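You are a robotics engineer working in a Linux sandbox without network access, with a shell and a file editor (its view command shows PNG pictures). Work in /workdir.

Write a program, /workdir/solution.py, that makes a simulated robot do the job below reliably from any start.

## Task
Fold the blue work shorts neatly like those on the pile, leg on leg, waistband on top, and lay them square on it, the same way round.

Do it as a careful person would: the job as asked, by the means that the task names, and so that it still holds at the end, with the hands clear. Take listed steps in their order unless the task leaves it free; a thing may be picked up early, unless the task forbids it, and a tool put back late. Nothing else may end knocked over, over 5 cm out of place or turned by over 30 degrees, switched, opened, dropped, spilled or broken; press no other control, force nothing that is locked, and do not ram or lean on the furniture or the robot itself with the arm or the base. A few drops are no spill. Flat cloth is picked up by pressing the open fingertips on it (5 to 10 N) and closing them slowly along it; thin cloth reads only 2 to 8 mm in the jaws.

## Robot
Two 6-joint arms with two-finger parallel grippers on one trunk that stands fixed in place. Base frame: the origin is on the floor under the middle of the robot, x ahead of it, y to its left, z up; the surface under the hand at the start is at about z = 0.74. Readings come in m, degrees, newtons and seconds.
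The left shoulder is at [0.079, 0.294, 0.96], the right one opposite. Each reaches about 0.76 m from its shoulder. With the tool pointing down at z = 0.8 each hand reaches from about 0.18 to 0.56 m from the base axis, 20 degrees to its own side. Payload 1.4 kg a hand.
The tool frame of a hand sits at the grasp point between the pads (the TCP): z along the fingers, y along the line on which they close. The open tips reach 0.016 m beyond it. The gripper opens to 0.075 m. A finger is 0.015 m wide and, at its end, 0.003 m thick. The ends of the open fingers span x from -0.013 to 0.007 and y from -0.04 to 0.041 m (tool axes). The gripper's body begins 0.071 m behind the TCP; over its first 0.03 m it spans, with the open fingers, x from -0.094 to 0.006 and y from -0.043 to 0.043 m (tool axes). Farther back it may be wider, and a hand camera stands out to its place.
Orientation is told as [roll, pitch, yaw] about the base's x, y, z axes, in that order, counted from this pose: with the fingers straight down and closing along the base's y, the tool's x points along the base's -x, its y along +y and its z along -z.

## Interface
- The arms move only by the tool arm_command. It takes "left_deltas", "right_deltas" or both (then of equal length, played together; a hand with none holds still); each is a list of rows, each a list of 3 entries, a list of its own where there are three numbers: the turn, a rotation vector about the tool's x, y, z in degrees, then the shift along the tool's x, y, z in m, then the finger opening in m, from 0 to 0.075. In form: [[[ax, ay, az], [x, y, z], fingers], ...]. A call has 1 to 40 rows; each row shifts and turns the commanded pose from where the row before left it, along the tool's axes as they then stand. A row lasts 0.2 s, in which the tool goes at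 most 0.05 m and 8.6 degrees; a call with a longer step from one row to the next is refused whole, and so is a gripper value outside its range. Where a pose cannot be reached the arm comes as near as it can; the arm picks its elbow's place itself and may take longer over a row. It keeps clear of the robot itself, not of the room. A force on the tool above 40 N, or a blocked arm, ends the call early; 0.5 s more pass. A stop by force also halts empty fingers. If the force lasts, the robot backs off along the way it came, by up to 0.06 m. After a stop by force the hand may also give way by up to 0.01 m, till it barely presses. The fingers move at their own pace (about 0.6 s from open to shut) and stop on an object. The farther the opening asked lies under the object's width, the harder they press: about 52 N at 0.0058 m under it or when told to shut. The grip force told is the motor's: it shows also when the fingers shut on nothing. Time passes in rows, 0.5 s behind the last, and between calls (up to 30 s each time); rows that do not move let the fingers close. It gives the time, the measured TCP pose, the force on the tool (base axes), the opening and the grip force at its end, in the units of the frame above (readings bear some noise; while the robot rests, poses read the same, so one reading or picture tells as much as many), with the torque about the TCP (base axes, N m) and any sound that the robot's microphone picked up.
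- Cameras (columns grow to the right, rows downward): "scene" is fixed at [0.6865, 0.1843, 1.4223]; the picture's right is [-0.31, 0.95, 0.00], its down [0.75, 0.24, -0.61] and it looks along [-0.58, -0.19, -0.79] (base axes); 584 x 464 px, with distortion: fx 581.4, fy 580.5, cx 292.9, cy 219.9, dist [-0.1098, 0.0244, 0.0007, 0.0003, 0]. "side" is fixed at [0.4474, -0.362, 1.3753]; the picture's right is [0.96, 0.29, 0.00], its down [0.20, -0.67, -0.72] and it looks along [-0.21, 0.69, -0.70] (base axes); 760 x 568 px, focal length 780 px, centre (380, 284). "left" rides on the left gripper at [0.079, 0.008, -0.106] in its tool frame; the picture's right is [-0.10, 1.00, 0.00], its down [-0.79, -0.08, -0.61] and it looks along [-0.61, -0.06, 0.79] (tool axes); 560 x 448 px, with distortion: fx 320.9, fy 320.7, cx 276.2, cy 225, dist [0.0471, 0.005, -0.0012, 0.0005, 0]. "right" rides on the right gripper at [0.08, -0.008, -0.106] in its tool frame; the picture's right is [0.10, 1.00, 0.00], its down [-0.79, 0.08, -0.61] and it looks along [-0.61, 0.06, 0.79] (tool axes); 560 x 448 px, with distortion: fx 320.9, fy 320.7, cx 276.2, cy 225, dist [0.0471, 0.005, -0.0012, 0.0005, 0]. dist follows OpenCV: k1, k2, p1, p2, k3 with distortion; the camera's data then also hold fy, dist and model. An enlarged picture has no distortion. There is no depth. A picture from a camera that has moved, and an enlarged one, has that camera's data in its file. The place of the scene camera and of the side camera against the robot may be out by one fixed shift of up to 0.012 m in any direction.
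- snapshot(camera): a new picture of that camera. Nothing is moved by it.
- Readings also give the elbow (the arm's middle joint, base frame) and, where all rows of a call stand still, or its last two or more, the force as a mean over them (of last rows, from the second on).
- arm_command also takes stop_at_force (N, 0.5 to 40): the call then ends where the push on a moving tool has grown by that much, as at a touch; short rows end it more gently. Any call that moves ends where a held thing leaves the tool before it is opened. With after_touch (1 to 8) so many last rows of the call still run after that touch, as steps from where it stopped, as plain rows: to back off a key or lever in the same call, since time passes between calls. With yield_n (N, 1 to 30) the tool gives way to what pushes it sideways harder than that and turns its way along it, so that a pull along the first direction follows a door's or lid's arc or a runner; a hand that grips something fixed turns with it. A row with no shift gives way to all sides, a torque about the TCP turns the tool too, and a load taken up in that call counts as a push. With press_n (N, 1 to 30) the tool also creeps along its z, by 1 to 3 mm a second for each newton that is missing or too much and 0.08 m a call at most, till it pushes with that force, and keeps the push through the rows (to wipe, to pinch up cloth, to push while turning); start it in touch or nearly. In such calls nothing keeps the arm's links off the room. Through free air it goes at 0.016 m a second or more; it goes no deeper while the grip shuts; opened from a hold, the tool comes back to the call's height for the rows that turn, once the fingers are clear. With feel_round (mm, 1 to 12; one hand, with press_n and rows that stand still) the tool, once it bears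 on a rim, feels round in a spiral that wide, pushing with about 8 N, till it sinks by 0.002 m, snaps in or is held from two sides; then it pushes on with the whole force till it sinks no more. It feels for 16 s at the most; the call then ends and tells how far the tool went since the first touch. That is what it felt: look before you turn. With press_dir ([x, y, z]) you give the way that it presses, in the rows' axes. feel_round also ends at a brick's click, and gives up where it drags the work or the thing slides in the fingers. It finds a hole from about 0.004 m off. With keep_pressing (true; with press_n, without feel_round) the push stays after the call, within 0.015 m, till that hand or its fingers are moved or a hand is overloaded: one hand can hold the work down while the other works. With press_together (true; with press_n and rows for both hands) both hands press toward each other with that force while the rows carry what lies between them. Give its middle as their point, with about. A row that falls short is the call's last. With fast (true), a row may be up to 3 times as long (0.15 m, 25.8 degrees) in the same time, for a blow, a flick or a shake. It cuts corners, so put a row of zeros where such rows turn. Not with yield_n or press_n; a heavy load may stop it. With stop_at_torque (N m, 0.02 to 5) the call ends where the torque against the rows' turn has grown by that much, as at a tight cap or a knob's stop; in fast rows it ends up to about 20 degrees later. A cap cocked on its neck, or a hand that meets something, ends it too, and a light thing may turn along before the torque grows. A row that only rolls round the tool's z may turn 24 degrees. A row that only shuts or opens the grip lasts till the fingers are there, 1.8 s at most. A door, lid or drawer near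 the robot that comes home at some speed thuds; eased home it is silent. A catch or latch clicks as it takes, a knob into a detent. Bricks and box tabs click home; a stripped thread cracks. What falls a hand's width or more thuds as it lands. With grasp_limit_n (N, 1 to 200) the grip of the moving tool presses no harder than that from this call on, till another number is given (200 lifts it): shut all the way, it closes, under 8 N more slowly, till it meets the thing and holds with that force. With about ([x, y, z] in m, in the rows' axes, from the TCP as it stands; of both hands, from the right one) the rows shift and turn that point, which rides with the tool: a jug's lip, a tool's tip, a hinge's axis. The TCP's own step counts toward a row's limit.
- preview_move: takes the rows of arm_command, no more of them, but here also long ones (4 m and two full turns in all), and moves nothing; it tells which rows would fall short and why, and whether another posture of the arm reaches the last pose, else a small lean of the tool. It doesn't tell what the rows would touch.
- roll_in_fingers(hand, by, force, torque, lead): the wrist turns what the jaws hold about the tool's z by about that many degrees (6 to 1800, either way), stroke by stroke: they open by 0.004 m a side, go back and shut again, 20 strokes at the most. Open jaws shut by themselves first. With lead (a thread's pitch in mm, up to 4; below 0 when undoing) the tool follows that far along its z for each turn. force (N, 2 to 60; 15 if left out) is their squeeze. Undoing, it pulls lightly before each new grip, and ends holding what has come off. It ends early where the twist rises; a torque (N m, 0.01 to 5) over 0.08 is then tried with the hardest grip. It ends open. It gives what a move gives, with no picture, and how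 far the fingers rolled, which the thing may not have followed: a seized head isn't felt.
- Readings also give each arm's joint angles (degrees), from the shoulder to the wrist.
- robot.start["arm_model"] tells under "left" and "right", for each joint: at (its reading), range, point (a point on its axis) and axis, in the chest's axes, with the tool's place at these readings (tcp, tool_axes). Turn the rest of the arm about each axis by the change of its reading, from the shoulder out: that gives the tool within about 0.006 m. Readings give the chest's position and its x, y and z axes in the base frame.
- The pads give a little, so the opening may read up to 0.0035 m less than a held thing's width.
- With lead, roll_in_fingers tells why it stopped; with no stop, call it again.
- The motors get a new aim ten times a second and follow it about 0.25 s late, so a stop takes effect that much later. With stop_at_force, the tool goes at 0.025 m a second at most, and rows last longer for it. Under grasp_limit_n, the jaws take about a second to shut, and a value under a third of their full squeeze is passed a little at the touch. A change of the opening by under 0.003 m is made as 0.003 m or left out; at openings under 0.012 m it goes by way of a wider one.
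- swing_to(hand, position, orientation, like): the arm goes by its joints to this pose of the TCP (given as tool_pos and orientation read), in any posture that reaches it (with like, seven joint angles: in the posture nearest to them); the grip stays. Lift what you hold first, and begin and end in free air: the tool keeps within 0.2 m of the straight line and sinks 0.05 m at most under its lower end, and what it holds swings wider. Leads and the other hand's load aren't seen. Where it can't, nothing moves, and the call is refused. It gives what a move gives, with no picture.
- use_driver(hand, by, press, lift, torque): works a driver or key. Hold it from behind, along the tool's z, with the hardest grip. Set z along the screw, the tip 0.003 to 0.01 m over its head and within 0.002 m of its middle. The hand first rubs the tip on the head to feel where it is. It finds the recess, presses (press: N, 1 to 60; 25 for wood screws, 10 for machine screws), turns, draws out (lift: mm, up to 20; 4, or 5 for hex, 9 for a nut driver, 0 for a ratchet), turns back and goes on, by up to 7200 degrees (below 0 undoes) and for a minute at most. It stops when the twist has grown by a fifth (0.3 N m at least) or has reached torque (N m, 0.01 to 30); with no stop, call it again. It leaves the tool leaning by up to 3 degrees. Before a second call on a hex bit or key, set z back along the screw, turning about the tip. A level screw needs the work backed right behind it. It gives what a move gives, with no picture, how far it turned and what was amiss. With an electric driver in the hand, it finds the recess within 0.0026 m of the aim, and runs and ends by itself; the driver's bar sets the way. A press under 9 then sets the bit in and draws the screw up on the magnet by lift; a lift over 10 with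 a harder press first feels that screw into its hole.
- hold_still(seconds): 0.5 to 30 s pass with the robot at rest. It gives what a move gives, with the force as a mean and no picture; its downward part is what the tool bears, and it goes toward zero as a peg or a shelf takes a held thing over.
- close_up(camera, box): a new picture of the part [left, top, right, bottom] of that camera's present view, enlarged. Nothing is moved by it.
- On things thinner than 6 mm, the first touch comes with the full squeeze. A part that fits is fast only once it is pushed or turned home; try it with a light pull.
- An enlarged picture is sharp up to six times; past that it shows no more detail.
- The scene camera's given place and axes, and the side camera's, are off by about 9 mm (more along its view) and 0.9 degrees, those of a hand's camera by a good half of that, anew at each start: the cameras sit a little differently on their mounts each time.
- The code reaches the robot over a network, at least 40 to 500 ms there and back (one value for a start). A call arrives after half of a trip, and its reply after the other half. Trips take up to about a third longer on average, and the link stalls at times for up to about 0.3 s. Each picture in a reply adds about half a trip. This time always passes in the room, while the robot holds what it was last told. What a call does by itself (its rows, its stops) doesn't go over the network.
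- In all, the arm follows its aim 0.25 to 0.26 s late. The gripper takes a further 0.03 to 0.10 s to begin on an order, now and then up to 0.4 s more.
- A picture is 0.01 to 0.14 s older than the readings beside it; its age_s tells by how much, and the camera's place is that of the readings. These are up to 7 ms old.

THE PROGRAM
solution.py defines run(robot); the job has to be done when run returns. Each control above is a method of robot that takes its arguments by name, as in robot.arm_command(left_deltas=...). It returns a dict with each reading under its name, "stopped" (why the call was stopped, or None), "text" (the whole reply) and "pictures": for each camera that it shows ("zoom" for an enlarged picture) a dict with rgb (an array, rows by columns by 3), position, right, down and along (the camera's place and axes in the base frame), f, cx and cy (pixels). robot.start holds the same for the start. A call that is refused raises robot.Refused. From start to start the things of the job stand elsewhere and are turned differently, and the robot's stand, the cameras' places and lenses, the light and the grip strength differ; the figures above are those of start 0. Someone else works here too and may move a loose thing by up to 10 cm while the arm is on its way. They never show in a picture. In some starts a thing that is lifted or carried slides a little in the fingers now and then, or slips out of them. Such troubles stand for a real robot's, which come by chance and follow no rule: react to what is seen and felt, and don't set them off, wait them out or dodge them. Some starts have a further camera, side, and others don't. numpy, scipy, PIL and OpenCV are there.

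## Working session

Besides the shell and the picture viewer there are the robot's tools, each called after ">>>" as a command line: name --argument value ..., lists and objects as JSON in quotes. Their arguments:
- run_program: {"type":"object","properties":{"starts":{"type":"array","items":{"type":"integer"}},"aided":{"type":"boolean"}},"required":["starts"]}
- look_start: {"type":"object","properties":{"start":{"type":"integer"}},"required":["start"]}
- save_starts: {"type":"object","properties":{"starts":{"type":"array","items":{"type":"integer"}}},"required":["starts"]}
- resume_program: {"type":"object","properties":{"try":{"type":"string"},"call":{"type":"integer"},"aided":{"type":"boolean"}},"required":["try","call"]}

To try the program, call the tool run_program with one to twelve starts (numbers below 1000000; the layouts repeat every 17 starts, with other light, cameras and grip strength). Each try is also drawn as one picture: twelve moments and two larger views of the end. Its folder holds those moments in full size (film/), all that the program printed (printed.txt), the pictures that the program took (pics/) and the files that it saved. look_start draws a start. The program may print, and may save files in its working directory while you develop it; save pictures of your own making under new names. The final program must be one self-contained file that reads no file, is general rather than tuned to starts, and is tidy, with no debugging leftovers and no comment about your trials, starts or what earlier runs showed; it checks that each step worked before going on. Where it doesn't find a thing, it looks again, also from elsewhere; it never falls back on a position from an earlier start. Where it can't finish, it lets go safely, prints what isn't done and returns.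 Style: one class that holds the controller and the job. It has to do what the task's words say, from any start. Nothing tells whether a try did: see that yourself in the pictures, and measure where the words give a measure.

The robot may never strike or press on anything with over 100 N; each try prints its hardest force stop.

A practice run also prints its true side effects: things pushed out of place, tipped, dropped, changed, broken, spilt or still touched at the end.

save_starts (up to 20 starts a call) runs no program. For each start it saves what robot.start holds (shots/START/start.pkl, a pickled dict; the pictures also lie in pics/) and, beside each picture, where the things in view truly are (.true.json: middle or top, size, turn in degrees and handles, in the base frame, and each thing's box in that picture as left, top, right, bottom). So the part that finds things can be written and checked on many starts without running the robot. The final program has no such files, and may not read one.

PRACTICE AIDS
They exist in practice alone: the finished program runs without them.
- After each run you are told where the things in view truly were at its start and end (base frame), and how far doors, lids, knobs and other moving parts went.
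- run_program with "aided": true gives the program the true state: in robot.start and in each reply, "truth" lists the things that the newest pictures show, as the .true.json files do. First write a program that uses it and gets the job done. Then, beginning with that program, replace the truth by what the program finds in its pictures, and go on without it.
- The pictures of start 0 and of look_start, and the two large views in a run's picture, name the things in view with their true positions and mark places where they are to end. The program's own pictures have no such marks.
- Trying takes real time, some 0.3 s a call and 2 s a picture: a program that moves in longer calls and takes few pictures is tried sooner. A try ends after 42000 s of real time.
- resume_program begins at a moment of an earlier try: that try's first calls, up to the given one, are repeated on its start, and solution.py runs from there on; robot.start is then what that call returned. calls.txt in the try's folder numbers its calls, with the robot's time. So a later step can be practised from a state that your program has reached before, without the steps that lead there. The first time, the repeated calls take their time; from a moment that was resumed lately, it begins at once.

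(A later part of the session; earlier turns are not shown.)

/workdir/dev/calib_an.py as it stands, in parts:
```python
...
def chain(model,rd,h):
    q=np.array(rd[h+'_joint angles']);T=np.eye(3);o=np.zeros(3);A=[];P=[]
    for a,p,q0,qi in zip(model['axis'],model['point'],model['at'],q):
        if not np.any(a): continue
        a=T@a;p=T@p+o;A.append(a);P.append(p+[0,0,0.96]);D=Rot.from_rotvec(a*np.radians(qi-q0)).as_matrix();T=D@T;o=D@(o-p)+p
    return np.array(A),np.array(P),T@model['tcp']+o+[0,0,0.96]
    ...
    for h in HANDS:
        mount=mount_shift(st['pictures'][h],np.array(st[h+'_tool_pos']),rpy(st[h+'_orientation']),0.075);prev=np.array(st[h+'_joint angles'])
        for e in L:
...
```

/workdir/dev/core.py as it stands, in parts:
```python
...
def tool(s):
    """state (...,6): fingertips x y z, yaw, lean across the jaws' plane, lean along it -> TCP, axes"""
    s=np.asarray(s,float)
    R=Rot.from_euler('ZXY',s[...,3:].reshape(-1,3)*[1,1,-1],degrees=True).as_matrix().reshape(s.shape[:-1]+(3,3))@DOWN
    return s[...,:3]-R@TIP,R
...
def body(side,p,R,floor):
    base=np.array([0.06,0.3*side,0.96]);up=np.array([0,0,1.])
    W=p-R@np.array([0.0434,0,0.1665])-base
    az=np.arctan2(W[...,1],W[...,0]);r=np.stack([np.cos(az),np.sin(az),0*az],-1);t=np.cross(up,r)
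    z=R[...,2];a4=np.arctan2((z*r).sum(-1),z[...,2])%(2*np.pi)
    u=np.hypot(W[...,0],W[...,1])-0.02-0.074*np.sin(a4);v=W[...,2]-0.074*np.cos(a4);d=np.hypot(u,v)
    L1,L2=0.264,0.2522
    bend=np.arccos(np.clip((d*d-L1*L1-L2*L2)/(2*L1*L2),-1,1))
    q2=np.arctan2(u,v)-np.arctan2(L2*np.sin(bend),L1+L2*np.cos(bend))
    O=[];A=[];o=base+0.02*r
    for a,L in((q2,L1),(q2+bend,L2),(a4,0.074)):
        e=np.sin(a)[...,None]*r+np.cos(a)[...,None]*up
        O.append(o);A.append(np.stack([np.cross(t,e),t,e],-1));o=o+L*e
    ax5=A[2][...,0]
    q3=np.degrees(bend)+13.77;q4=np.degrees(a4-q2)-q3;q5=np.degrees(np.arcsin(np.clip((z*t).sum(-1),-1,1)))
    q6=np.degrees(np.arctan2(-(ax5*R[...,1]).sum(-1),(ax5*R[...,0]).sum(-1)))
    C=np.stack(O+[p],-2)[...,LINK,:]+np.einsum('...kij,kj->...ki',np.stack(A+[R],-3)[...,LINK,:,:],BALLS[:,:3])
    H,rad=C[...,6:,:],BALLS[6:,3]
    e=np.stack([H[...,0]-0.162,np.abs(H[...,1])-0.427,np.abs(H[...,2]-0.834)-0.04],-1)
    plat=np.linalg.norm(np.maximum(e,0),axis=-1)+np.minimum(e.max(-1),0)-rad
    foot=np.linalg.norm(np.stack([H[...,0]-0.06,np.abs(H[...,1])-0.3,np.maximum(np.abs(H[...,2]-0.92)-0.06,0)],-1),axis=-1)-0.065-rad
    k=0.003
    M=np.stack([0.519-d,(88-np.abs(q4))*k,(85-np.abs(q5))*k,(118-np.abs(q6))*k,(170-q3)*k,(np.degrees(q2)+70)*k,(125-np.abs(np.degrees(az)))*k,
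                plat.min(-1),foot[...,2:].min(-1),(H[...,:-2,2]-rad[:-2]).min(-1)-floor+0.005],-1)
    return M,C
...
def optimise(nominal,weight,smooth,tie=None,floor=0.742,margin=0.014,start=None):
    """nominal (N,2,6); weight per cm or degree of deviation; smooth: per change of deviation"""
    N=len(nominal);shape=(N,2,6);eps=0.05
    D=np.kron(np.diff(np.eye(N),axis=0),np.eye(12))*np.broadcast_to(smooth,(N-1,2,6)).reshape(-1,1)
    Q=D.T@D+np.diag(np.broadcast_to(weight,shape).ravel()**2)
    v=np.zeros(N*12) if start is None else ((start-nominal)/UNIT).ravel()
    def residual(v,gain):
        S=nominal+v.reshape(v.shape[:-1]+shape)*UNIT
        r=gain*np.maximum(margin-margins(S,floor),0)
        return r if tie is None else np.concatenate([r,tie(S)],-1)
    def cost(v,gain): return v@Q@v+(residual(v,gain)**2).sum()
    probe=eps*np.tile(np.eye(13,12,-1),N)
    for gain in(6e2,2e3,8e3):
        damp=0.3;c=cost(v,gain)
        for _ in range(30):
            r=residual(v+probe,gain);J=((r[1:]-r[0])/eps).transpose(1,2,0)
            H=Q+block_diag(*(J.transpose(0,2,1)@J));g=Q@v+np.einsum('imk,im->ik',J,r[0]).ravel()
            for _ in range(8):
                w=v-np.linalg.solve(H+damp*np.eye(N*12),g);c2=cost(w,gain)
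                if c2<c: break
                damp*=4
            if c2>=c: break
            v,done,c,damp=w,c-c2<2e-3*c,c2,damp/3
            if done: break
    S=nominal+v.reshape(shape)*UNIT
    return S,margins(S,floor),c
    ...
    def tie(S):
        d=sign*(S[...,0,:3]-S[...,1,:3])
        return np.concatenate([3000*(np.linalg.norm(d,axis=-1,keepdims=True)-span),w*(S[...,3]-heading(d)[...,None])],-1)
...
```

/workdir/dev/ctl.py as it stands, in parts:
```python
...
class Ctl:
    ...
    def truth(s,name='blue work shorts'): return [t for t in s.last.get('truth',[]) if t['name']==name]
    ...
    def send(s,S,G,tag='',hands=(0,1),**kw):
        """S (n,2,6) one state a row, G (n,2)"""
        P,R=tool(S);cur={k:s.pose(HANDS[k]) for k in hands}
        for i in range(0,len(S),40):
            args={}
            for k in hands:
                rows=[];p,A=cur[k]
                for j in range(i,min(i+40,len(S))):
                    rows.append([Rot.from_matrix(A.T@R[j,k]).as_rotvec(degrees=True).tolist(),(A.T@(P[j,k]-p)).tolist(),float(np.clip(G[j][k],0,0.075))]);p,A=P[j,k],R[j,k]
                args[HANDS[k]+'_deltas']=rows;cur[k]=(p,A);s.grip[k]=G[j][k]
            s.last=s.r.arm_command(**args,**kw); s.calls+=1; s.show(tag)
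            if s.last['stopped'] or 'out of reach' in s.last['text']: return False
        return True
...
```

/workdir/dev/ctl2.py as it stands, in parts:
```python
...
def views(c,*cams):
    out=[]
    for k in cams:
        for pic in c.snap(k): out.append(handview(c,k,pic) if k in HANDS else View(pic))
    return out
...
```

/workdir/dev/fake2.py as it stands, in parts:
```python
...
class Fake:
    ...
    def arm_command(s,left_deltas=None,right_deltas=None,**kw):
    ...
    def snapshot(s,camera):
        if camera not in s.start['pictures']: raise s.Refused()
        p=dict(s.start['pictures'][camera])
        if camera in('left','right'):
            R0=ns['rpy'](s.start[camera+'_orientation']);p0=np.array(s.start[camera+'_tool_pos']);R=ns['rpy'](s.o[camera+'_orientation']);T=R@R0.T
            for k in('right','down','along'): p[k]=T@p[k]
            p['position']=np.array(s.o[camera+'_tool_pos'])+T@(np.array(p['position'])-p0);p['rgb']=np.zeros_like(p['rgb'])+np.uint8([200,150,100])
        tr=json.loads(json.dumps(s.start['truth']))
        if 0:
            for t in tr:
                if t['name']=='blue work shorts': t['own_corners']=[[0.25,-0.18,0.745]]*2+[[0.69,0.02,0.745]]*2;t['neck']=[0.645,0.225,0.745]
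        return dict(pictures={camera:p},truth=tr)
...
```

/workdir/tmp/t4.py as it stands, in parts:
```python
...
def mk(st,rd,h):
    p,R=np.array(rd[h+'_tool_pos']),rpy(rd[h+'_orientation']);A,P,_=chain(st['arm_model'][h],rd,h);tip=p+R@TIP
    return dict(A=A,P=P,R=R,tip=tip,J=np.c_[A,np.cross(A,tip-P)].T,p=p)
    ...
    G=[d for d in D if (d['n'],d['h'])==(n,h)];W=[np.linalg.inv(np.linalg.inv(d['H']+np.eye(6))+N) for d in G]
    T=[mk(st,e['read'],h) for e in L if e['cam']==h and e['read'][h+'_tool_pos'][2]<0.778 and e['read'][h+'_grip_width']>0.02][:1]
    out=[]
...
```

```bash
mkdir -p /workdir/src && cd /workdir && cat > src/a_geometry.py <<'E'
"""Fold the work shorts leg on leg, then across, and lay them square on the pile.

A hand's state is [x, y, z of the fingertips, yaw, lean across the jaws, lean along them].
A pose on the table is [x, y, heading]. Lengths are in m, angles in degrees.
"""
from types import SimpleNamespace

import cv2
import numpy as np
from scipy.linalg import block_diag
from scipy.optimize import least_squares
from scipy.spatial import cKDTree
from scipy.spatial.transform import Rotation as Rot

HANDS = ("left", "right")
LEFT, RIGHT = 0, 1
BOTH = (LEFT, RIGHT)
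FIXED = ("scene", "side")
OPEN = 0.075
TABLE = 0.742  # top of one layer of cloth on the table
PILE_TOP = 0.772

# Outlines, clockwise: along from the hems to the waistband, and to the left of the centre seam.
HALF = np.array([
    [0.19, 0], [0.186, 0.009], [0.168, 0.017], [0, 0.0355], [0, 0.317], [0.168, 0.303],
    [0.19, 0.288], [0.225, 0.286], [0.265, 0.277], [0.325, 0.259], [0.365, 0.243],
    [0.405, 0.223], [0.443, 0.199], [0.48, 0.199], [0.48, 0]])
SPREAD = np.r_[HALF, HALF[-2:0:-1] * [1, -1]]
HALVED = HALF[::-1] * [1, -1]
CROSS = 0.2  # where the second fold runs
# A folded pair, from the corner where its two folds meet.
FOLDED = np.array([
    [0, 0], [0.278, 0], [0.278, -0.199], [0.241, -0.199], [0.202, -0.224], [0.202, -0.317],
    [0.034, -0.303], [0.012, -0.288], [0, -0.287]])

# The robot's shape, as balls [x, y, z, radius] on upper arm, forearm, wrist and hand.
DOWN = np.diag([-1.0, 1.0, -1.0])
TIPS = np.array([-0.003, 0, 0.016])
SHOULDERS = np.array([[0.06, 0.3, 0.96], [0.06, -0.3, 0.96]])
ARM_BALLS = np.array([
    [0, 0, 0.255, 0.055], [-0.007, 0, 0.157, 0.052], [-0.049, 0, 0.03, 0.081],
    [-0.034, 0, 0.125, 0.036], [-0.014, 0, 0.192, 0.037], [0, 0, 0.253, 0.052],
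    [-0.066, 0, 0.074, 0.037], [0.025, 0, 0.076, 0.025]])
HAND_BALLS = np.array([
    [-0.045, 0, -0.155, 0.034], [-0.043, 0, -0.198, 0.031], [-0.084, 0.051, -0.062, 0.014],
    [-0.084, -0.051, -0.062, 0.014], [-0.015, 0.035, -0.09, 0.016], [-0.015, -0.035, -0.09, 0.016],
    [0.097, 0, -0.12, 0.008], [0.048, 0, -0.125, 0.01], [0.08, 0, -0.108, 0.02],
    [-0.05, 0, -0.06, 0.015], [0, 0.04, -0.012, 0.01], [0, -0.04, -0.012, 0.01]])
BALLS = np.r_[ARM_BALLS, HAND_BALLS]
BALL_LINK = np.array([0, 0, 1, 1, 1, 1, 2, 2] + [3] * len(HAND_BALLS))
MARGIN = 0.02

# Spread of the errors that the survey measures.
JOINT_SIGMA = np.radians([0.7, 0.7, 0.7, 3.5, 3.5, 3.5])
SHIFT_SIGMA = 0.005
MOUNT_SIGMA = np.radians(0.6)
FIXED_SIGMA = np.array([0.012, 0.012, 0.012, 0.007, 0.007, 0.007])
UNKNOWNS = 36  # twelve for each arm and six for each fixed camera


def unit(angle):
    return np.array([np.cos(np.radians(angle)), np.sin(np.radians(angle))])


def heading(vector):
    return np.degrees(np.arctan2(vector[..., 1], vector[..., 0]))


def place(pose, points):
    """Points of a thing that lies at pose, in base coordinates."""
    return np.asarray(points, float) @ [unit(pose[2]), unit(pose[2] + 90)] + pose[:2]


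def local(pose, points):
    """The inverse of place."""
    return (np.asarray(points)[..., :2] - pose[:2]) @ np.c_[unit(pose[2]), unit(pose[2] + 90)]


def half_width(along):
    return np.interp(along, *HALF[4:-1].T)


def trace(outline, step=0.004):
    """Evenly spaced points on an outline, and their outward normals."""
    points, normals = [], []
    for a, b in zip(outline, np.roll(outline, -1, 0)):
        length = np.linalg.norm(b - a)
        n = int(np.ceil(length / step))
        points.append(a + np.outer((np.arange(n) + 0.5) / n, b - a))
        normals.append(np.tile([a[1] - b[1], b[0] - a[0]], (n, 1)) / length)
    return np.concatenate(points), np.concatenate(normals)


def raised(states, height):
    return states + np.array([0, 0, height, 0, 0, 0])


def rotation(vectors):
    return Rot.from_rotvec(vectors.reshape(-1, 3)).as_matrix().reshape(vectors.shape + (3,))


def tool_axes(states):
    angles = states[..., 3:].reshape(-1, 3) * [1, 1, -1]
    axes = Rot.from_euler("ZXY", angles, degrees=True).as_matrix() @ DOWN
    return axes.reshape(states.shape[:-1] + (3, 3))


def state_of(tips, axes):
    return np.r_[tips, Rot.from_matrix(axes @ DOWN).as_euler("ZXY", degrees=True) * [1, 1, -1]]


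def box_distance(offsets, half_sizes):
    outside = np.abs(offsets) - half_sizes
    return np.linalg.norm(np.maximum(outside, 0), axis=-1) + np.minimum(outside.max(-1), 0)


def linkage(hand, tips, axes):
    """Inverse kinematics: origins and axes of the links, and the room left in each joint."""
    upper, fore, neck = 0.264, 0.2522, 0.074
    up = np.array([0, 0, 1.0])
    tcp = tips - axes @ TIPS
    wrist = tcp - axes @ [0.0434, 0, 0.1665] - SHOULDERS[hand]
    azimuth = np.arctan2(wrist[..., 1], wrist[..., 0])
    out = np.stack([np.cos(azimuth), np.sin(azimuth), 0 * azimuth], -1)
    side = np.cross(up, out)
    fingers = axes[..., 2]
    pitch = np.arctan2((fingers * out).sum(-1), fingers[..., 2]) % (2 * np.pi)
    far = (wrist * out).sum(-1) - 0.02 - neck * np.sin(pitch)
    high = wrist[..., 2] - neck * np.cos(pitch)
    span = np.hypot(far, high)
    bend = np.arccos(np.clip((span ** 2 - upper ** 2 - fore ** 2) / (2 * upper * fore), -1, 1))
    lift = np.arctan2(far, high) - np.arctan2(fore * np.sin(bend), upper + fore * np.cos(bend))
    origins, frames = [SHOULDERS[hand] + 0.02 * out], []
    for angle, length in ((lift, upper), (lift + bend, fore), (pitch, neck)):
        along = np.sin(angle)[..., None] * out + np.cos(angle)[..., None] * up
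        frames.append(np.stack([np.cross(side, along), side, along], -1))
        origins.append(origins[-1] + length * along)
    elbow = np.degrees(bend) + 13.77
    nod = np.degrees(pitch - lift) - elbow
    sway = np.degrees(np.arcsin(np.clip((fingers * side).sum(-1), -1, 1)))
    roll = heading(np.einsum("...i,...ij->...j", frames[2][..., 0], axes))
    room = np.stack([125 - np.abs(np.degrees(azimuth)), np.degrees(lift) + 70, 170 - elbow,
                     89 - np.abs(nod), 87 - np.abs(sway), 120 - np.abs(roll)], -1)
    return SimpleNamespace(
        origins=np.stack(origins[:3] + [tcp], -2), frames=np.stack(frames + [axes], -3),
        pivots=np.stack([SHOULDERS[hand] + 0 * out] + origins + origins[3:], -2),
        hinges=np.stack([up + 0 * out, side, side, side, frames[2][..., 0], fingers], -2),
        room=np.concatenate([0.003 * room, 0.523 - span[..., None]], -1))


def jacobian(hand, tips, axes):
    """Turn and shift of the fingertips for each radian of each joint."""
    arm = linkage(hand, tips, axes)
    shift = np.cross(arm.hinges, tips[..., None, :] - arm.pivots)
    return np.concatenate([arm.hinges, shift], -1).swapaxes(-1, -2)


def trunk_distance(centres):
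    """Distance from the robot's platform and from the feet of its arms."""
    platform = box_distance(centres - [-0.2, 0, 0.834], [0.362, 0.427, 0.04])
    foot = np.abs(centres - [0.06, 0, 0.92]) - [0, 0.3, 0.06]
    foot[..., 2] = np.maximum(foot[..., 2], 0)
    return np.minimum(platform, np.linalg.norm(foot, axis=-1) - 0.065)


def project(view, points):
    """Pixels at which a camera sees these points; far outside where it can't see them."""
    seen = (points - view.centre) @ view.axes.T
    flat = seen[:, :2] / np.maximum(seen[:, 2:], 1e-3)
    x, y = flat.T
    r2 = x * x + y * y
    k1, k2, p1, p2, k3 = view.distortion
    bent = flat * (1 + r2 * (k1 + r2 * (k2 + r2 * k3)))[:, None]
    bent += np.c_[2 * p1 * x * y + p2 * (r2 + 2 * x * x), p1 * (r2 + 2 * y * y) + 2 * p2 * x * y]
    pixels = bent * np.diag(view.lens)[:2] + view.lens[:2, 2]
    pixels[(seen[:, 2] < 0.01) | (r2 > 2.5)] = -1e4
    return pixels


def rays_at(view, pixels):
    """Directions, in the camera's axes, of these pixels."""
    if not len(pixels):
        return np.zeros((0, 3))
    flat = cv2.undistortPoints(pixels.reshape(-1, 1, 2), view.lens, view.distortion)[:, 0]
    return np.c_[flat, np.ones(len(flat))]


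def look_up(mask, pixels):
    column, row = np.round(pixels).astype(int).T
    inside = (column >= 0) & (row >= 0) & (column < mask.shape[1]) & (row < mask.shape[0])
    return inside & mask[np.clip(row, 0, mask.shape[0] - 1), np.clip(column, 0, mask.shape[1] - 1)]


def blueness(image):
    return (image[..., 2] - image[..., 0]) / (image[..., 2] + image[..., 0] + 10)


def make_view(picture):
    """A picture's camera, where it shows blue cloth and bare table, and the edges between them."""
    image = cv2.GaussianBlur(picture["rgb"], (0, 0), 0.9).astype(np.float32)
    blue, bright = blueness(image), image.max(2)
    green = (image[..., 1] - image[..., 2]) / (image[..., 1] + image[..., 2] + 10)
    cloth = (blue > 0.11) & (green < -0.03)
    wood = (blue < -0.1) & (image[..., 0] > image[..., 1])
    if wood.any():
        wood &= bright > 0.42 * np.percentile(bright[wood], 70)
    view = SimpleNamespace(
        lens=np.array([[picture["f"], 0, picture["cx"]],
                       [0, picture.get("fy", picture["f"]), picture["cy"]], [0, 0, 1.0]]),
        distortion=np.array(picture.get("dist", np.zeros(5)), float),
        axes=np.array([picture["right"], picture["down"], picture["along"]]),
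        centre=np.array(picture["position"], float),
        cloth=cloth, wood=wood, blue=blue, bright=bright)
    solid = (blue > 0) & (cv2.dilate(cloth.astype(np.uint8), np.ones((5, 5))) > 0)
    solid = cv2.morphologyEx(solid.astype(np.uint8), cv2.MORPH_OPEN, np.ones((3, 3)))
    rim = solid > cv2.erode(solid, cv2.getStructuringElement(cv2.MORPH_CROSS, (3, 3)))
    slope_y, slope_x = np.gradient(cv2.GaussianBlur(solid.astype(np.float32), (0, 0), 2.5))
    normals = -np.c_[slope_x[rim], slope_y[rim]]
    normals /= np.linalg.norm(normals, axis=1, keepdims=True) + 1e-9
    pixels = np.argwhere(rim)[:, ::-1] + 0.5 * normals
    clean = look_up(wood, pixels + 4 * normals) & look_up(cloth, pixels - 4 * normals)
    pixels, normals = pixels[clean][::3], normals[clean][::3]
    view.edges = rays_at(view, pixels)
    view.beside = rays_at(view, pixels + np.c_[normals[:, 1], -normals[:, 0]])
    return view


def nudged(view, error):
    """The view with its camera turned about its pivot by error[:3] and shifted by error[3:]."""
    turn = rotation(error[:3])
    centre = view.pivot + turn @ (view.centre - view.pivot) + error[3:]
    changes = dict(axes=view.axes @ turn.T, centre=centre, pivot=view.pivot + error[3:])
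    return SimpleNamespace(**{**vars(view), **changes})


def on_level(view, rays, height):
    """Where rays meet a level, and how deep in the view that is."""
    rays = rays @ view.axes
    depth = (height - view.centre[2]) / np.minimum(rays[:, 2], -0.05)
    return view.centre[:2] + rays[:, :2] * depth[:, None], depth


def search(views, outline, height, headings):
    """The pose at which an outline best covers cloth that has bare table around it."""
    cell = 0.008
    xs, ys = np.arange(0, 1, cell), np.arange(-1, 0.7, cell)
    grid = np.stack(np.meshgrid(xs, ys, [height], indexing="ij"), -1).reshape(-1, 3)
    votes = np.zeros(len(grid), np.float32)
    for view in views:
        pixels = project(view, grid)
        votes += look_up(view.cloth, pixels).astype(int) - look_up(view.wood, pixels)
    votes = np.clip(votes, -1, 1).reshape(len(xs), len(ys))
    found = []
    for angle in headings:
        corners = place([0, 0, angle], outline)
        origin = corners.min(0) - 5 * cell
        corners = np.round((corners - origin) / cell).astype(np.int32)
        shape = cv2.fillPoly(np.zeros(corners.max(0) + 6, np.float32), [corners[:, ::-1]], 1)
        shape = 3 * shape - 2 * cv2.dilate(shape, np.ones((9, 9)))
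        scores = cv2.matchTemplate(votes, shape, cv2.TM_CCORR)
        i, j = np.unravel_index(scores.argmax(), scores.shape)
        found.append((scores[i, j], xs[i] - origin[0], ys[j] - origin[1], angle))
    return np.array(max(found)[1:])


def fit(views, outline, pose, heights=(TABLE, TABLE), part=None, doubt=(0.05, 10), learn=False):
    """Match an outline, or a part of it, with the edges in the views.

    heights are those of the edges that face a camera and of those that face away. With learn,
    the errors of arms and cameras are found too. The result has the pose, these errors, the
    share of the outline that was seen, and the share that lies on bare table instead of cloth.
    """
    points, normals = trace(outline)
    if part is not None:
        keep = part(points)
        points, normals = points[keep], normals[keep]
    tree = cKDTree(np.c_[points, 0.06 * normals])
    spread = np.array([doubt[0], doubt[0], doubt[1]])
    shared = 3 + UNKNOWNS * learn
    x = np.zeros(shared + 6 * len(views))
    steps = np.r_[1e-4, 1e-4, 0.01, np.full(6, 1e-4)]

    def lay(view, rays, height, change):
        ground, depth = on_level(nudged(view, change[3:]), rays, height)
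        return local(pose + change[:3], ground), depth

    gates = np.array([0.06, 0.04, 0.025, 0.015, 0.01, 0.007])
    for gate in np.repeat(gates[gates <= max(1.3 * doubt[0], 0.025)], 2):
        hessian, gradient, matched, settled = np.eye(len(x)), x.copy(), [np.ones((1, 2))], []
        for i, view in enumerate(views):
            basis = np.zeros((9, len(x)))
            basis[:3, :3] = np.diag(spread)
            basis[3:, 3:shared] = view.errors[:, :shared - 3]
            basis[3:, shared + 6 * i:shared + 6 * i + 6] = np.diag(view.noise)
            change = basis @ x
            settled.append(nudged(view, change[3:]))
            edges, depth = lay(view, view.edges, heights[0], change)
            tangent = lay(view, view.beside, heights[0], change)[0] - edges
            outward = tangent[:, ::-1] * [1, -1]
            outward /= np.linalg.norm(outward, axis=1, keepdims=True) + 1e-12
            sight = edges - local(pose + change[:3], view.centre)
            height = np.where((outward * sight).sum(1) < 0, *heights)
            edges = lay(view, view.edges, height, change)[0]
            near = tree.query(np.c_[edges, 0.06 * outward])[1]
            good = np.linalg.norm(edges - points[near], axis=1) < gate + 0.002
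            good &= ((outward * normals[near]).sum(1) > 0.5) & (depth < 1.2)
            near, depth = near[good], depth[good]
            laid = [lay(view, view.edges[good], height[good], change + step)[0]
                    for step in np.r_[[np.zeros(9)], np.diag(steps)]]
            gaps = ((np.array(laid) - points[near]) * normals[near]).sum(-1)
            slope = (gaps[1:] - gaps[0]).T / steps @ basis
            weight = 150 * depth / view.lens[0, 0] / (0.0015 + 0.003 * depth) ** 2
            weight /= 1 + (3 * gaps[0] / gate) ** 2
            hessian += slope.T @ (slope * weight[:, None])
            gradient += slope.T @ (weight * gaps[0])
            matched.append(edges[good])
        x -= np.linalg.solve(hessian, gradient)
    pose = pose + spread * x[:3]
    seen = (cKDTree(np.concatenate(matched)).query(points)[0] < 0.008).mean()
    inner = np.c_[place(pose, points - 0.015 * normals), np.full(len(points), heights[1])]
    bare = sum(look_up(v.wood, project(v, inner)).astype(int) for v in settled)
    covered = sum(look_up(v.cloth, project(v, inner)).astype(int) for v in settled)
    return SimpleNamespace(pose=pose, errors=x[3:shared], seen=seen, bare=np.mean(bare > covered))


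E
cat > src/b_control.py <<'E'
class ShortsFolder:
    def __init__(self, robot):
        self.robot = robot
        self.last = robot.start
        self.grip = [OPEN, OPEN]
        self.bias = np.zeros(UNKNOWNS)
        self.anchor = [jacobian(hand, *self.reading(hand))[3:] for hand in BOTH]
        self.mount = np.zeros((2, 3))
        self.pile = None

    # Where the hands are, as read and in truth.

    def reading(self, hand):
        name = HANDS[hand]
        axes = Rot.from_euler("xyz", self.last[name + "_orientation"], degrees=True).as_matrix()
        return self.last[name + "_tool_pos"] + axes @ DOWN @ TIPS, axes @ DOWN

    def arm_errors(self, hand, tips, axes):
        """How each unknown turns the hand about its fingertips and shifts them."""
        joints = jacobian(hand, tips, axes)
        joints[..., 3:, :] -= self.anchor[hand]
        errors = np.zeros(joints.shape[:-1] + (UNKNOWNS,))
        errors[..., 12 * hand:12 * hand + 6] = joints * JOINT_SIGMA
        errors[..., 3:, 12 * hand + 6:12 * hand + 9] = SHIFT_SIGMA * np.eye(3)
        return errors

    def now(self):
        """The true states of both hands."""
        states = []
        for hand in BOTH:
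            tips, axes = self.reading(hand)
            error = self.arm_errors(hand, tips, axes) @ self.bias
            states.append(state_of(tips + error[3:], rotation(error[:3]) @ axes))
        return np.array(states)

    def as_read(self, hand, states, rounds=4):
        """The fingertips and axes that the robot reads when the hand is truly in these states."""
        true_tips, true_axes = states[..., :3], tool_axes(states)
        tips, axes = true_tips, true_axes
        for _ in range(rounds):
            error = self.arm_errors(hand, tips, axes) @ self.bias
            tips, axes = true_tips - error[..., 3:], rotation(-error[..., :3]) @ true_axes
        return tips, axes

    def holds(self, hand):
        return self.grip[hand] == 0 and self.last[HANDS[hand] + "_grip_width"] > 0.0008

    # Planning.

    def clearances(self, states, headroom):
        """What is left to the joints' limits, the robot itself, the table and the pile."""
        gaps, arms = [], []
        for hand in BOTH:
            own = states[..., hand, :]
            arm = linkage(hand, *self.as_read(hand, own, rounds=2))
            centres = arm.origins[..., BALL_LINK, :] + np.einsum(
                "...kij,kj->...ki", arm.frames[..., BALL_LINK, :, :], BALLS[:, :3])
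            true = own[..., None, :3] + (HAND_BALLS[:, :3] - TIPS) @ tool_axes(own).swapaxes(-1, -2)
            body, radii = true[..., :-2, :], HAND_BALLS[:-2, 3]
            nearest = [trunk_distance(centres[..., 6:, :]) - BALLS[6:, 3] + 0.003,
                       trunk_distance(true) - HAND_BALLS[:, 3] + 0.012,
                       body[..., 2] - radii - TABLE - headroom + MARGIN]
            if self.pile is not None:
                offsets = np.concatenate([local(self.pile, body), body[..., 2:] - PILE_TOP], -1)
                middle, half_sizes = [0.139, -0.158, -0.1], [0.139, 0.158, 0.1]
                nearest.append(box_distance(offsets - middle, half_sizes) - radii + 0.005)
            gaps += [arm.room] + [gap.min(-1, keepdims=True) for gap in nearest]
            arms.append(centres)
        apart = np.linalg.norm(arms[0][..., None, :] - arms[1][..., None, :, :], axis=-1)
        gaps.append((apart - BALLS[:, 3, None] - BALLS[:, 3]).min(-1) - 0.006)
        return np.concatenate(gaps, -1)

    def plan(self, wanted, weights, smooth=0.0, tie=None, headroom=0.015):
        """The clear path nearest to the wanted one, both as [step, hand, state].

        weights are the costs of a centimetre or a degree of deviation, smooth those of a change
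        in the deviation from step to step, and tie gives further terms to be kept near zero.
        """
        wanted = np.array(wanted, float)
        n = len(wanted)
        scale = np.array([0.01, 0.01, 0.01, 1, 1, 1])
        change = np.kron(np.diff(np.eye(n), axis=0), np.eye(12))
        change *= np.broadcast_to(smooth, (n - 1, 2, 6)).reshape(-1, 1)
        stiffness = change.T @ change + np.diag(np.broadcast_to(weights, wanted.shape).ravel() ** 2)
        probes = 0.05 * np.tile(np.eye(13, 12, -1), n)

        def path(deviation):
            return wanted + deviation.reshape(deviation.shape[:-1] + wanted.shape) * scale

        def faults(deviation):
            terms = gain * np.maximum(MARGIN - self.clearances(path(deviation), headroom), 0)
            return terms if tie is None else np.concatenate([terms, tie(path(deviation))], -1)

        def cost(deviation):
            return deviation @ stiffness @ deviation + (faults(deviation) ** 2).sum()

        x = np.zeros(12 * n)
        for gain in (6e2, 2e3, 8e3):
            damping, least = 0.3, cost(x)
            for _ in range(30):
                terms = faults(x + probes)
                slope = (terms[1:] - terms[0]).transpose(1, 2, 0) / 0.05
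                hessian = stiffness + block_diag(*(slope.transpose(0, 2, 1) @ slope))
                gradient = stiffness @ x + np.einsum("imk,im->ik", slope, terms[0]).ravel()
                gained = 0
                for _ in range(8):
                    trial = x - np.linalg.solve(hessian + damping * np.eye(len(x)), gradient)
                    gained = least - cost(trial)
                    if gained > 0:
                        x, least, damping = trial, least - gained, damping / 3
                        break
                    damping *= 4
                if gained <= 2e-3 * least:
                    break
        return path(x)

    def plan_hand(self, hand, wanted, weights, headroom=0.015):
        """The states in which one hand is as near as it can be to wanted and the other stays."""
        states, costs = self.now(), np.full((2, 6), 300.0)
        states[hand], costs[hand] = wanted, weights
        return self.plan([states], costs, headroom=headroom)[0]

    # Moving.

    def send(self, rows, openings, hands, **options):
        """One call of arm_command. Tells whether all of its rows were played."""
        for hand in hands:
            tips, axes = self.reading(hand)
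            tcp, deltas = tips - axes @ TIPS, []
            for tips, turned, opening in zip(*self.as_read(hand, rows[:, hand]), openings):
                turn = Rot.from_matrix(axes.T @ turned).as_rotvec(degrees=True)
                shift = axes.T @ (tips - turned @ TIPS - tcp)
                deltas.append([turn.tolist(), shift.tolist(), float(opening[hand])])
                tcp, axes = tips - turned @ TIPS, turned
            options[HANDS[hand] + "_deltas"] = deltas
            self.grip[hand] = openings[-1][hand]
        self.last = self.robot.arm_command(**options)
        return not self.last["stopped"] and "out of reach" not in self.last["text"]

    def play(self, path, hands=BOTH, speed=0.04, opening=None, settle=0, **options):
        """Go through the states of a path. After a stop that met nothing, go on to the rest."""
        path, hands = np.array(path), list(hands)
        openings = self.grip.copy() if opening is None else [opening] * 2
        stops = 0
        while True:
            rows, ahead, here = [], [], self.now()
            for i, there in enumerate(path):
                far = np.linalg.norm(there[hands, :3] - here[hands, :3], axis=1).max()
                turn = tool_axes(here[hands]).swapaxes(1, 2) @ tool_axes(there[hands])
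                n = int(max(far / speed, np.degrees(Rot.from_matrix(turn).magnitude().max()) / 7)) + 1
                rows += list(np.linspace(here, there, n + 1)[1:])
                ahead += [i] * n
                here = there
            rows = np.array(rows + [here] * settle)[:40]
            complete = self.send(rows, [openings] * len(rows), hands, **options)
            if complete and len(ahead) <= 40:
                return
            stops += not complete
            if stops > 3 or "force" in (self.last["stopped"] or ""):
                raise RuntimeError("an arm was stopped on its way")
            off = np.abs((rows - self.now())[:len(ahead), hands] * [1, 1, 1, 0.002, 0.002, 0.002])
            reached = ahead[min(off.sum((1, 2)).argmin() + 1, len(ahead) - 1)]
            path = path[min(reached + (stops > 1), len(path) - 1):]

    def travel(self, goal, hands=BOTH, opening=None, height=0.84):
        """Go to goal through free air, not lower than height on the way."""
        start = self.now()
        moving = np.isin(BOTH, hands)
        share = np.clip(np.linspace(-0.125, 1.125, 9), 0, 1)[:, None, None] * moving[:, None]
        wanted = start + (np.array(goal) - start) * share
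        wanted[1:-1, moving, 2] = np.maximum(wanted[1:-1, moving, 2], height)
        weights = np.tile([0.5, 0.5, 2, 0.2, 0.2, 0.2], (9, 2, 1))
        weights[[1, -2], :, :2] = 3
        weights[[0, -1]] = weights[:, ~moving] = 300
        path = self.plan(wanted, weights, [1, 1, 1, 0.4, 0.4, 0.4])
        self.play(path[1:], hands, 0.044, opening, settle=1)

    def press(self, hand, force, rows=None, openings=None):
        """Play rows with one hand while it pushes straight down."""
        rows = np.array([self.now()] * 3) if rows is None else rows
        openings = [self.grip[hand]] * len(rows) if openings is None else openings
        down = -tool_axes(self.now()[hand])[2]
        return self.send(rows, np.c_[openings, openings], [hand], press_n=force,
                         press_dir=down.tolist())

    def touch(self, hand, states, force):
        """Bring the fingertips down on the cloth at states, until they sink no more."""
        self.play([raised(states, 0.008)], [hand], 0.025, settle=1)
        for _ in range(4):
            before = self.now()[hand, 2]
            self.press(hand, force)
            height = self.now()[hand, 2]
            if before - height < 0.003 or height < states[hand, 2] - 0.003 < before - 0.006:
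                return

    def gather(self, hand, force, fixed_finger=0):
        """Shut the jaws slowly along the cloth. The left (1) or right (-1) finger may stay put."""
        for _ in range(3):
            width, states = self.last[HANDS[hand] + "_grip_width"], self.now()
            openings = np.r_[np.arange(width - 0.005, 0.011, -0.005), 0]
            rows = np.array([states] * len(openings))
            travel = np.maximum(width - np.maximum(openings, 0.006), 0) / 2 * fixed_finger
            rows[:, hand, :2] += np.outer(travel, unit(states[hand, 3] + 90))
            rows[1:-1:2, hand, :2] += 0.0004 * unit(states[hand, 3])
            if self.press(hand, force, rows, openings):
                break
        return self.holds(hand)

    def rise(self, hands, height=0.06):
        weights = np.where(np.isin(BOTH, hands)[:, None], [1, 1, 5, 0.3, 0.3, 0.3], 300)
        goal = self.now()
        goal[list(hands), 2] += height
        self.play(self.plan([goal], weights), hands, 0.03)

    # Seeing.

    def view(self, camera, picture):
        """A picture as a view from where its camera truly is, as far as that is known."""
        view = make_view(picture)
        if camera in HANDS:
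            hand = HANDS.index(camera)
            view.pivot, view.tool = self.reading(hand)
            view.centre = view.centre + view.tool @ self.mount[hand]
            view.errors = self.arm_errors(hand, view.pivot, view.tool)
            view.errors[:3, 12 * hand + 9:12 * hand + 12] = MOUNT_SIGMA * view.tool
            view.noise = np.array([0.005, 0.005, 0.005, 0.002, 0.002, 0.002])
        else:
            view.pivot = view.centre
            view.errors = FIXED_SIGMA[:, None] * np.eye(6, UNKNOWNS, 24 + 6 * FIXED.index(camera))
            view.noise = np.array([0.002, 0.002, 0.002, 0.001, 0.001, 0.001])
        return nudged(view, view.errors @ self.bias)

    def look(self, *cameras):
        cameras = [c for c in cameras or HANDS + FIXED if c in self.robot.start["pictures"]]
        return [self.view(c, self.robot.snapshot(camera=c)["pictures"][c]) for c in cameras]

    def mount_shift(self, view):
        """How far a hand's camera sits from its told place, judged by the open fingertips."""
        corners = np.array([[0.007, side * (OPEN / 2 + 0.0028), 0.016] for side in (-1, 1)])
        corners = view.pivot + (corners - TIPS) @ view.tool.T
        dark = ((np.abs(view.blue) < 0.12) & (view.bright < 110)).astype(np.uint8)
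        found = []
        for left, top in np.round(project(view, corners)).astype(int) - 45:
            patch = dark[top:top + 90, left:left + 90]
            patch = cv2.morphologyEx(patch, cv2.MORPH_OPEN, np.ones((3, 3)))
            count, labels, stats, _ = cv2.connectedComponentsWithStats(patch)
            if count < 2:
                return None
            rows, columns = np.nonzero(labels == 1 + stats[1:, cv2.CC_STAT_AREA].argmax())
            found.append([left + columns[rows < rows.min() + 3].mean(), top + rows.min()])
        result = least_squares(lambda d: (project(view, corners - view.tool @ d) - found).ravel(),
                               np.zeros(3), x_scale=0.001)
        return result.x if result.cost < 10 and np.linalg.norm(result.x) < 0.012 else None

E
cat > tmp/design.py <<'E'
import pickle,sys
exec(open('/workdir/src/a_geometry.py').read()+open('/workdir/src/b_control.py').read())
np.set_printoptions(suppress=True,precision=2,linewidth=170)
class R: start=pickle.load(open('/workdir/shots/2/start.pkl','rb'))
c=ShortsFolder(R);rng=np.random.default_rng(0)
P,N=trace(SPREAD,0.01)
def info(k,s,yc):
    h=HANDS[k];v0=V0[k];A=tool_axes(s);T=A@v0.tool.T
    v=SimpleNamespace(**vars(v0));v.axes=v0.axes@T.T;v.centre=s[:3]+T@(v0.centre-v0.pivot);v.pivot=s[:3]
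    pose=np.array([0.2,yc,0]);X=np.c_[place(pose,P),np.full(len(P),TABLE)];uv=project(v,X)
    ok=(uv[:,0]>5)&(uv[:,0]<555)&(uv[:,1]>5)&((uv[:,1]<190)|((uv[:,1]<330)&(np.abs(uv[:,0]-280)<80)))
    t=(X[:,0]-0.165)/(X[:,0]-v.centre[0]+1e-9);ok&=~((t>0)&(t<1)&(TABLE+t*(v.centre[2]-TABLE)<0.874))
    rays=(X[ok]-v.centre)@v.axes.T;d=rays[:,2];rays=rays/d[:,None]
    J=np.stack([((on_level(nudged(v,1e-4*e),rays,TABLE)[0]-X[ok,:2])*N[ok]).sum(1)/1e-4 for e in np.eye(6)],1)
    w=0.5/(0.0015+0.003*d)**2*(d<0.9);H=J.T@(J*w[:,None]);W=np.linalg.inv(np.linalg.inv(H+1e-3*np.eye(6))+np.diag(v.noise**2))
    E=c.arm_errors(k,s[:3],A);E[:3,12*k+9:12*k+12]=MOUNT_SIGMA*A;E=E[:,12*k:12*k+12];return E.T@W@E,ok.mean()
V0=[c.view(h,R.start['pictures'][h]) for h in HANDS]
KEY=[[[.64,.2,.742,-15,0,35],[.64,-.05,.76,0,15,45],[.39,.05,.742,-75,0,30],[.25,-.35,.79,-80,10,55]],
     [[.25,.3,.742,72,0,35],[.3,-.22,.76,15,30,0],[.45,-.17,.742,-75,0,0],[.25,-.6,.79,-90,20,0]]]
park=np.array([[.3,.55,1.1,30,0,20],[.3,-.55,1.1,-30,0,20]])
for k,sg in((0,1),(1,-1)):
    C=[]
    S=np.c_[rng.uniform(.25,.6,6000),sg*rng.uniform(-.15,.45,6000),rng.uniform(.9,1.12,6000),rng.uniform(-110,110,6000),rng.uniform(-30,30,6000),rng.uniform(-25,35,6000)].round(2)
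    B=np.tile(park,(len(S),1,1));B[:,k]=S;S=S[c.clearances(B,0.015).min(-1)>0.035][:900]
    I=[[info(k,s,yc) for yc in(-.11,0,.09)] for s in S];cov=np.array([[a[1] for a in i] for i in I]);I=np.array([[a[0] for a in i] for i in I])
    K=[c.arm_errors(k,np.array(s[:3]),tool_axes(np.array(s,float)))[:,12*k:12*k+12]*np.array([.2,.2,.2,1,1,1.5])[:,None] for s in KEY[k]];Q=sum(a.T@a for a in K)/len(K)
    for n in(2,3,4,6):
        pick=list(range(n))
        for it in range(4*n):
            j=it%n;H=np.eye(12)+sum(I[p] for i,p in enumerate(pick) if i!=j)+I
            sc=np.einsum('ncij,ij->n',np.linalg.inv(H),Q)/3;pick[j]=sc.argmin()
        print(k,n,'rms mm %.1f'%(1000*np.sqrt(sc.min())))
        if n in(3,4):
            for p in pick: print('   ',S[p],cov[p])
    print('prior',1000*np.sqrt(np.trace(Q)))
E
OMP_NUM_THREADS=1 python3 tmp/design.py
```

```text
Traceback (most recent call last):
  File "/workdir/tmp/design.py", line 30, in <module>
    j=it%n;H=np.eye(12)+sum(I[p] for i,p in enumerate(pick) if i!=j)+I
                        ~~~^^^^^^^^^^^^^^^^^^^^^^^^^^^^^^^^^^^^^^^^^
  File "/workdir/tmp/design.py", line 30, in <genexpr>
    j=it%n;H=np.eye(12)+sum(I[p] for i,p in enumerate(pick) if i!=j)+I
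                            ~^^^
IndexError: index 1 is out of bounds for axis 0 with size 0
```

```bash
cd /workdir && cat > tmp/t1.py <<'E'
import pickle,sys
exec(open('/workdir/src/a_geometry.py').read()+open('/workdir/src/b_control.py').read())
old={};exec(open('/workdir/dev/core.py').read(),old)
class R: start=pickle.load(open('/workdir/shots/2/start.pkl','rb'))
c=ShortsFolder(R)
for S in (np.array([[.3,.55,1.1,30,0,20],[.3,-.55,1.1,-30,0,20]]),c.now(),np.array([[0.40,0.33,1.06,-45,5,22],[0.40,-0.25,1.06,45,-5,22]])):
    print(c.clearances(S[None],0.015)[0]);print(old['margins'](S[None])[0])
from importlib import import_module
exec(open('/workdir/dev/calib_an.py').read().split('def pnp')[0].split("read())")[1])
for k,h in enumerate(HANDS):
    A,P,_=chain(R.start['arm_model'][h],R.start,h);tip,ax=c.reading(k);print(np.abs(np.c_[A,np.cross(A,tip-P)].T)-np.abs(jacobian(k,tip,ax)))
E
python3 tmp/t1.py
```

```text
[ 0.233  0.256  0.346 -0.006  0.243  0.311  0.039  0.231  0.24   0.431  0.233  0.256  0.346 -0.006  0.243  0.311  0.039  0.231  0.24   0.431  0.589  0.57   0.56   0.673
  0.726  0.761  0.846  0.785  0.798  0.792  0.904  0.83   0.842  0.789  0.755  0.776  0.754  0.846  0.867  0.808]
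[ 0.035 -0.009  0.237  0.305  0.346  0.256  0.233  0.293  0.228  0.431  0.035 -0.009  0.237  0.305  0.346  0.256  0.233  0.293  0.228  0.431  0.592  0.573  0.563  0.676
  0.729  0.764  0.849  0.788  0.801  0.795  0.907  0.833  0.845  0.792  0.758  0.779  0.757  0.849  0.87   0.811]
[0.248 0.249 0.249 0.027 0.26  0.234 0.109 0.158 0.167 0.302 0.32  0.259 0.234 0.052 0.26  0.306 0.122 0.163 0.172 0.261 0.373 0.415 0.323 0.303 0.245 0.175 0.135 0.223
 0.193 0.194 0.25  0.148 0.247 0.182 0.26  0.246 0.24  0.202 0.259 0.185]
[0.105 0.024 0.254 0.228 0.249 0.249 0.248 0.155 0.196 0.302 0.118 0.049 0.254 0.3   0.234 0.259 0.32  0.193 0.16  0.261 0.376 0.418 0.326 0.306 0.248 0.178 0.138 0.226
 0.196 0.197 0.253 0.151 0.25  0.185 0.263 0.249 0.243 0.205 0.262 0.188]
[0.352 0.231 0.284 0.027 0.218 0.206 0.079 0.235 0.244 0.387 0.353 0.228 0.28  0.037 0.233 0.249 0.083 0.216 0.225 0.387 0.461 0.48  0.433 0.489 0.48  0.466 0.479 0.475
 0.464 0.485 0.474 0.397 0.508 0.46  0.581 0.543 0.553 0.455 0.516 0.462]
[0.075 0.024 0.212 0.2   0.284 0.231 0.352 0.277 0.232 0.387 0.079 0.034 0.227 0.243 0.28  0.228 0.353 0.277 0.213 0.387 0.464 0.483 0.436 0.492 0.483 0.469 0.482 0.478
 0.467 0.488 0.477 0.4   0.511 0.463 0.584 0.546 0.556 0.458 0.519 0.465]
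[[ 0.    -0.001 -0.001 -0.001  0.001  0.   ]
 [ 0.     0.001  0.001  0.001 -0.001  0.001]
 [ 0.     0.     0.     0.     0.     0.   ]
 [ 0.     0.     0.     0.    -0.     0.   ]
 [ 0.    -0.    -0.    -0.     0.     0.001]
 [ 0.    -0.    -0.001  0.001  0.     0.   ]]
[[ 0.    -0.001 -0.001 -0.001  0.    -0.001]
 [ 0.     0.     0.     0.    -0.001 -0.   ]
 [ 0.     0.     0.     0.    -0.001  0.   ]
 [ 0.     0.    -0.    -0.    -0.    -0.   ]
 [ 0.    -0.    -0.    -0.    -0.     0.   ]
 [ 0.    -0.    -0.001  0.001  0.    -0.   ]]
```

```bash
cd /workdir && sed -i 's/park=np.array(\[\[.3,.55,1.1,30,0,20\],\[.3,-.55,1.1,-30,0,20\]\])/park=np.array([[.3,.55,1.0,30,0,30],[.3,-.55,1.0,-30,0,30]])/; s/min(-1)>0.035/min(-1)>0.025/' tmp/design.py && OMP_NUM_THREADS=1 python3 tmp/design.py
```

```text
0 2 rms mm 5.9
0 3 rms mm 5.0
    [  0.32   0.42   0.92 -32.47 -12.72  19.6 ] [0.41 0.5  0.54]
    [  0.25  -0.09   0.96  44.7  -19.05   5.87] [0.52 0.52 0.35]
    [  0.39   0.01   0.9  -98.26  27.    -7.11] [0.12 0.22 0.26]
0 4 rms mm 4.5
    [  0.31   0.26   0.92  34.58 -28.97 -23.99] [0.34 0.42 0.3 ]
    [  0.36  -0.14   0.91  30.36 -14.29  29.03] [0.29 0.31 0.26]
    [  0.29   0.01   0.9  -93.86  18.82   0.27] [0.25 0.32 0.27]
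    [  0.43   0.37   0.95 -80.85   7.74  23.82] [0.57 0.55 0.41]
0 6 rms mm 4.0
prior 30.936362832184585
1 2 rms mm 5.5
1 3 rms mm 4.9
    [ 0.37 -0.42  0.91 48.92 14.65 33.6 ] [0.72 0.77 0.83]
    [  0.28  -0.12   0.93  94.38 -28.84  12.93] [0.48 0.52 0.54]
    [  0.33   0.12   0.93 -28.96  11.51  18.54] [0.31 0.33 0.31]
1 4 rms mm 4.4
    [ 0.37 -0.42  0.91 48.92 14.65 33.6 ] [0.72 0.77 0.83]
    [  0.34  -0.27   1.09 103.72 -28.56  -0.86] [0.51 0.69 0.63]
    [  0.38   0.06   0.93 -47.73  12.96  32.76] [0.32 0.35 0.3 ]
    [  0.28  -0.06   0.9  -62.64  29.08 -23.13] [0.25 0.32 0.31]
1 6 rms mm 3.8
prior 30.849712400865442
```

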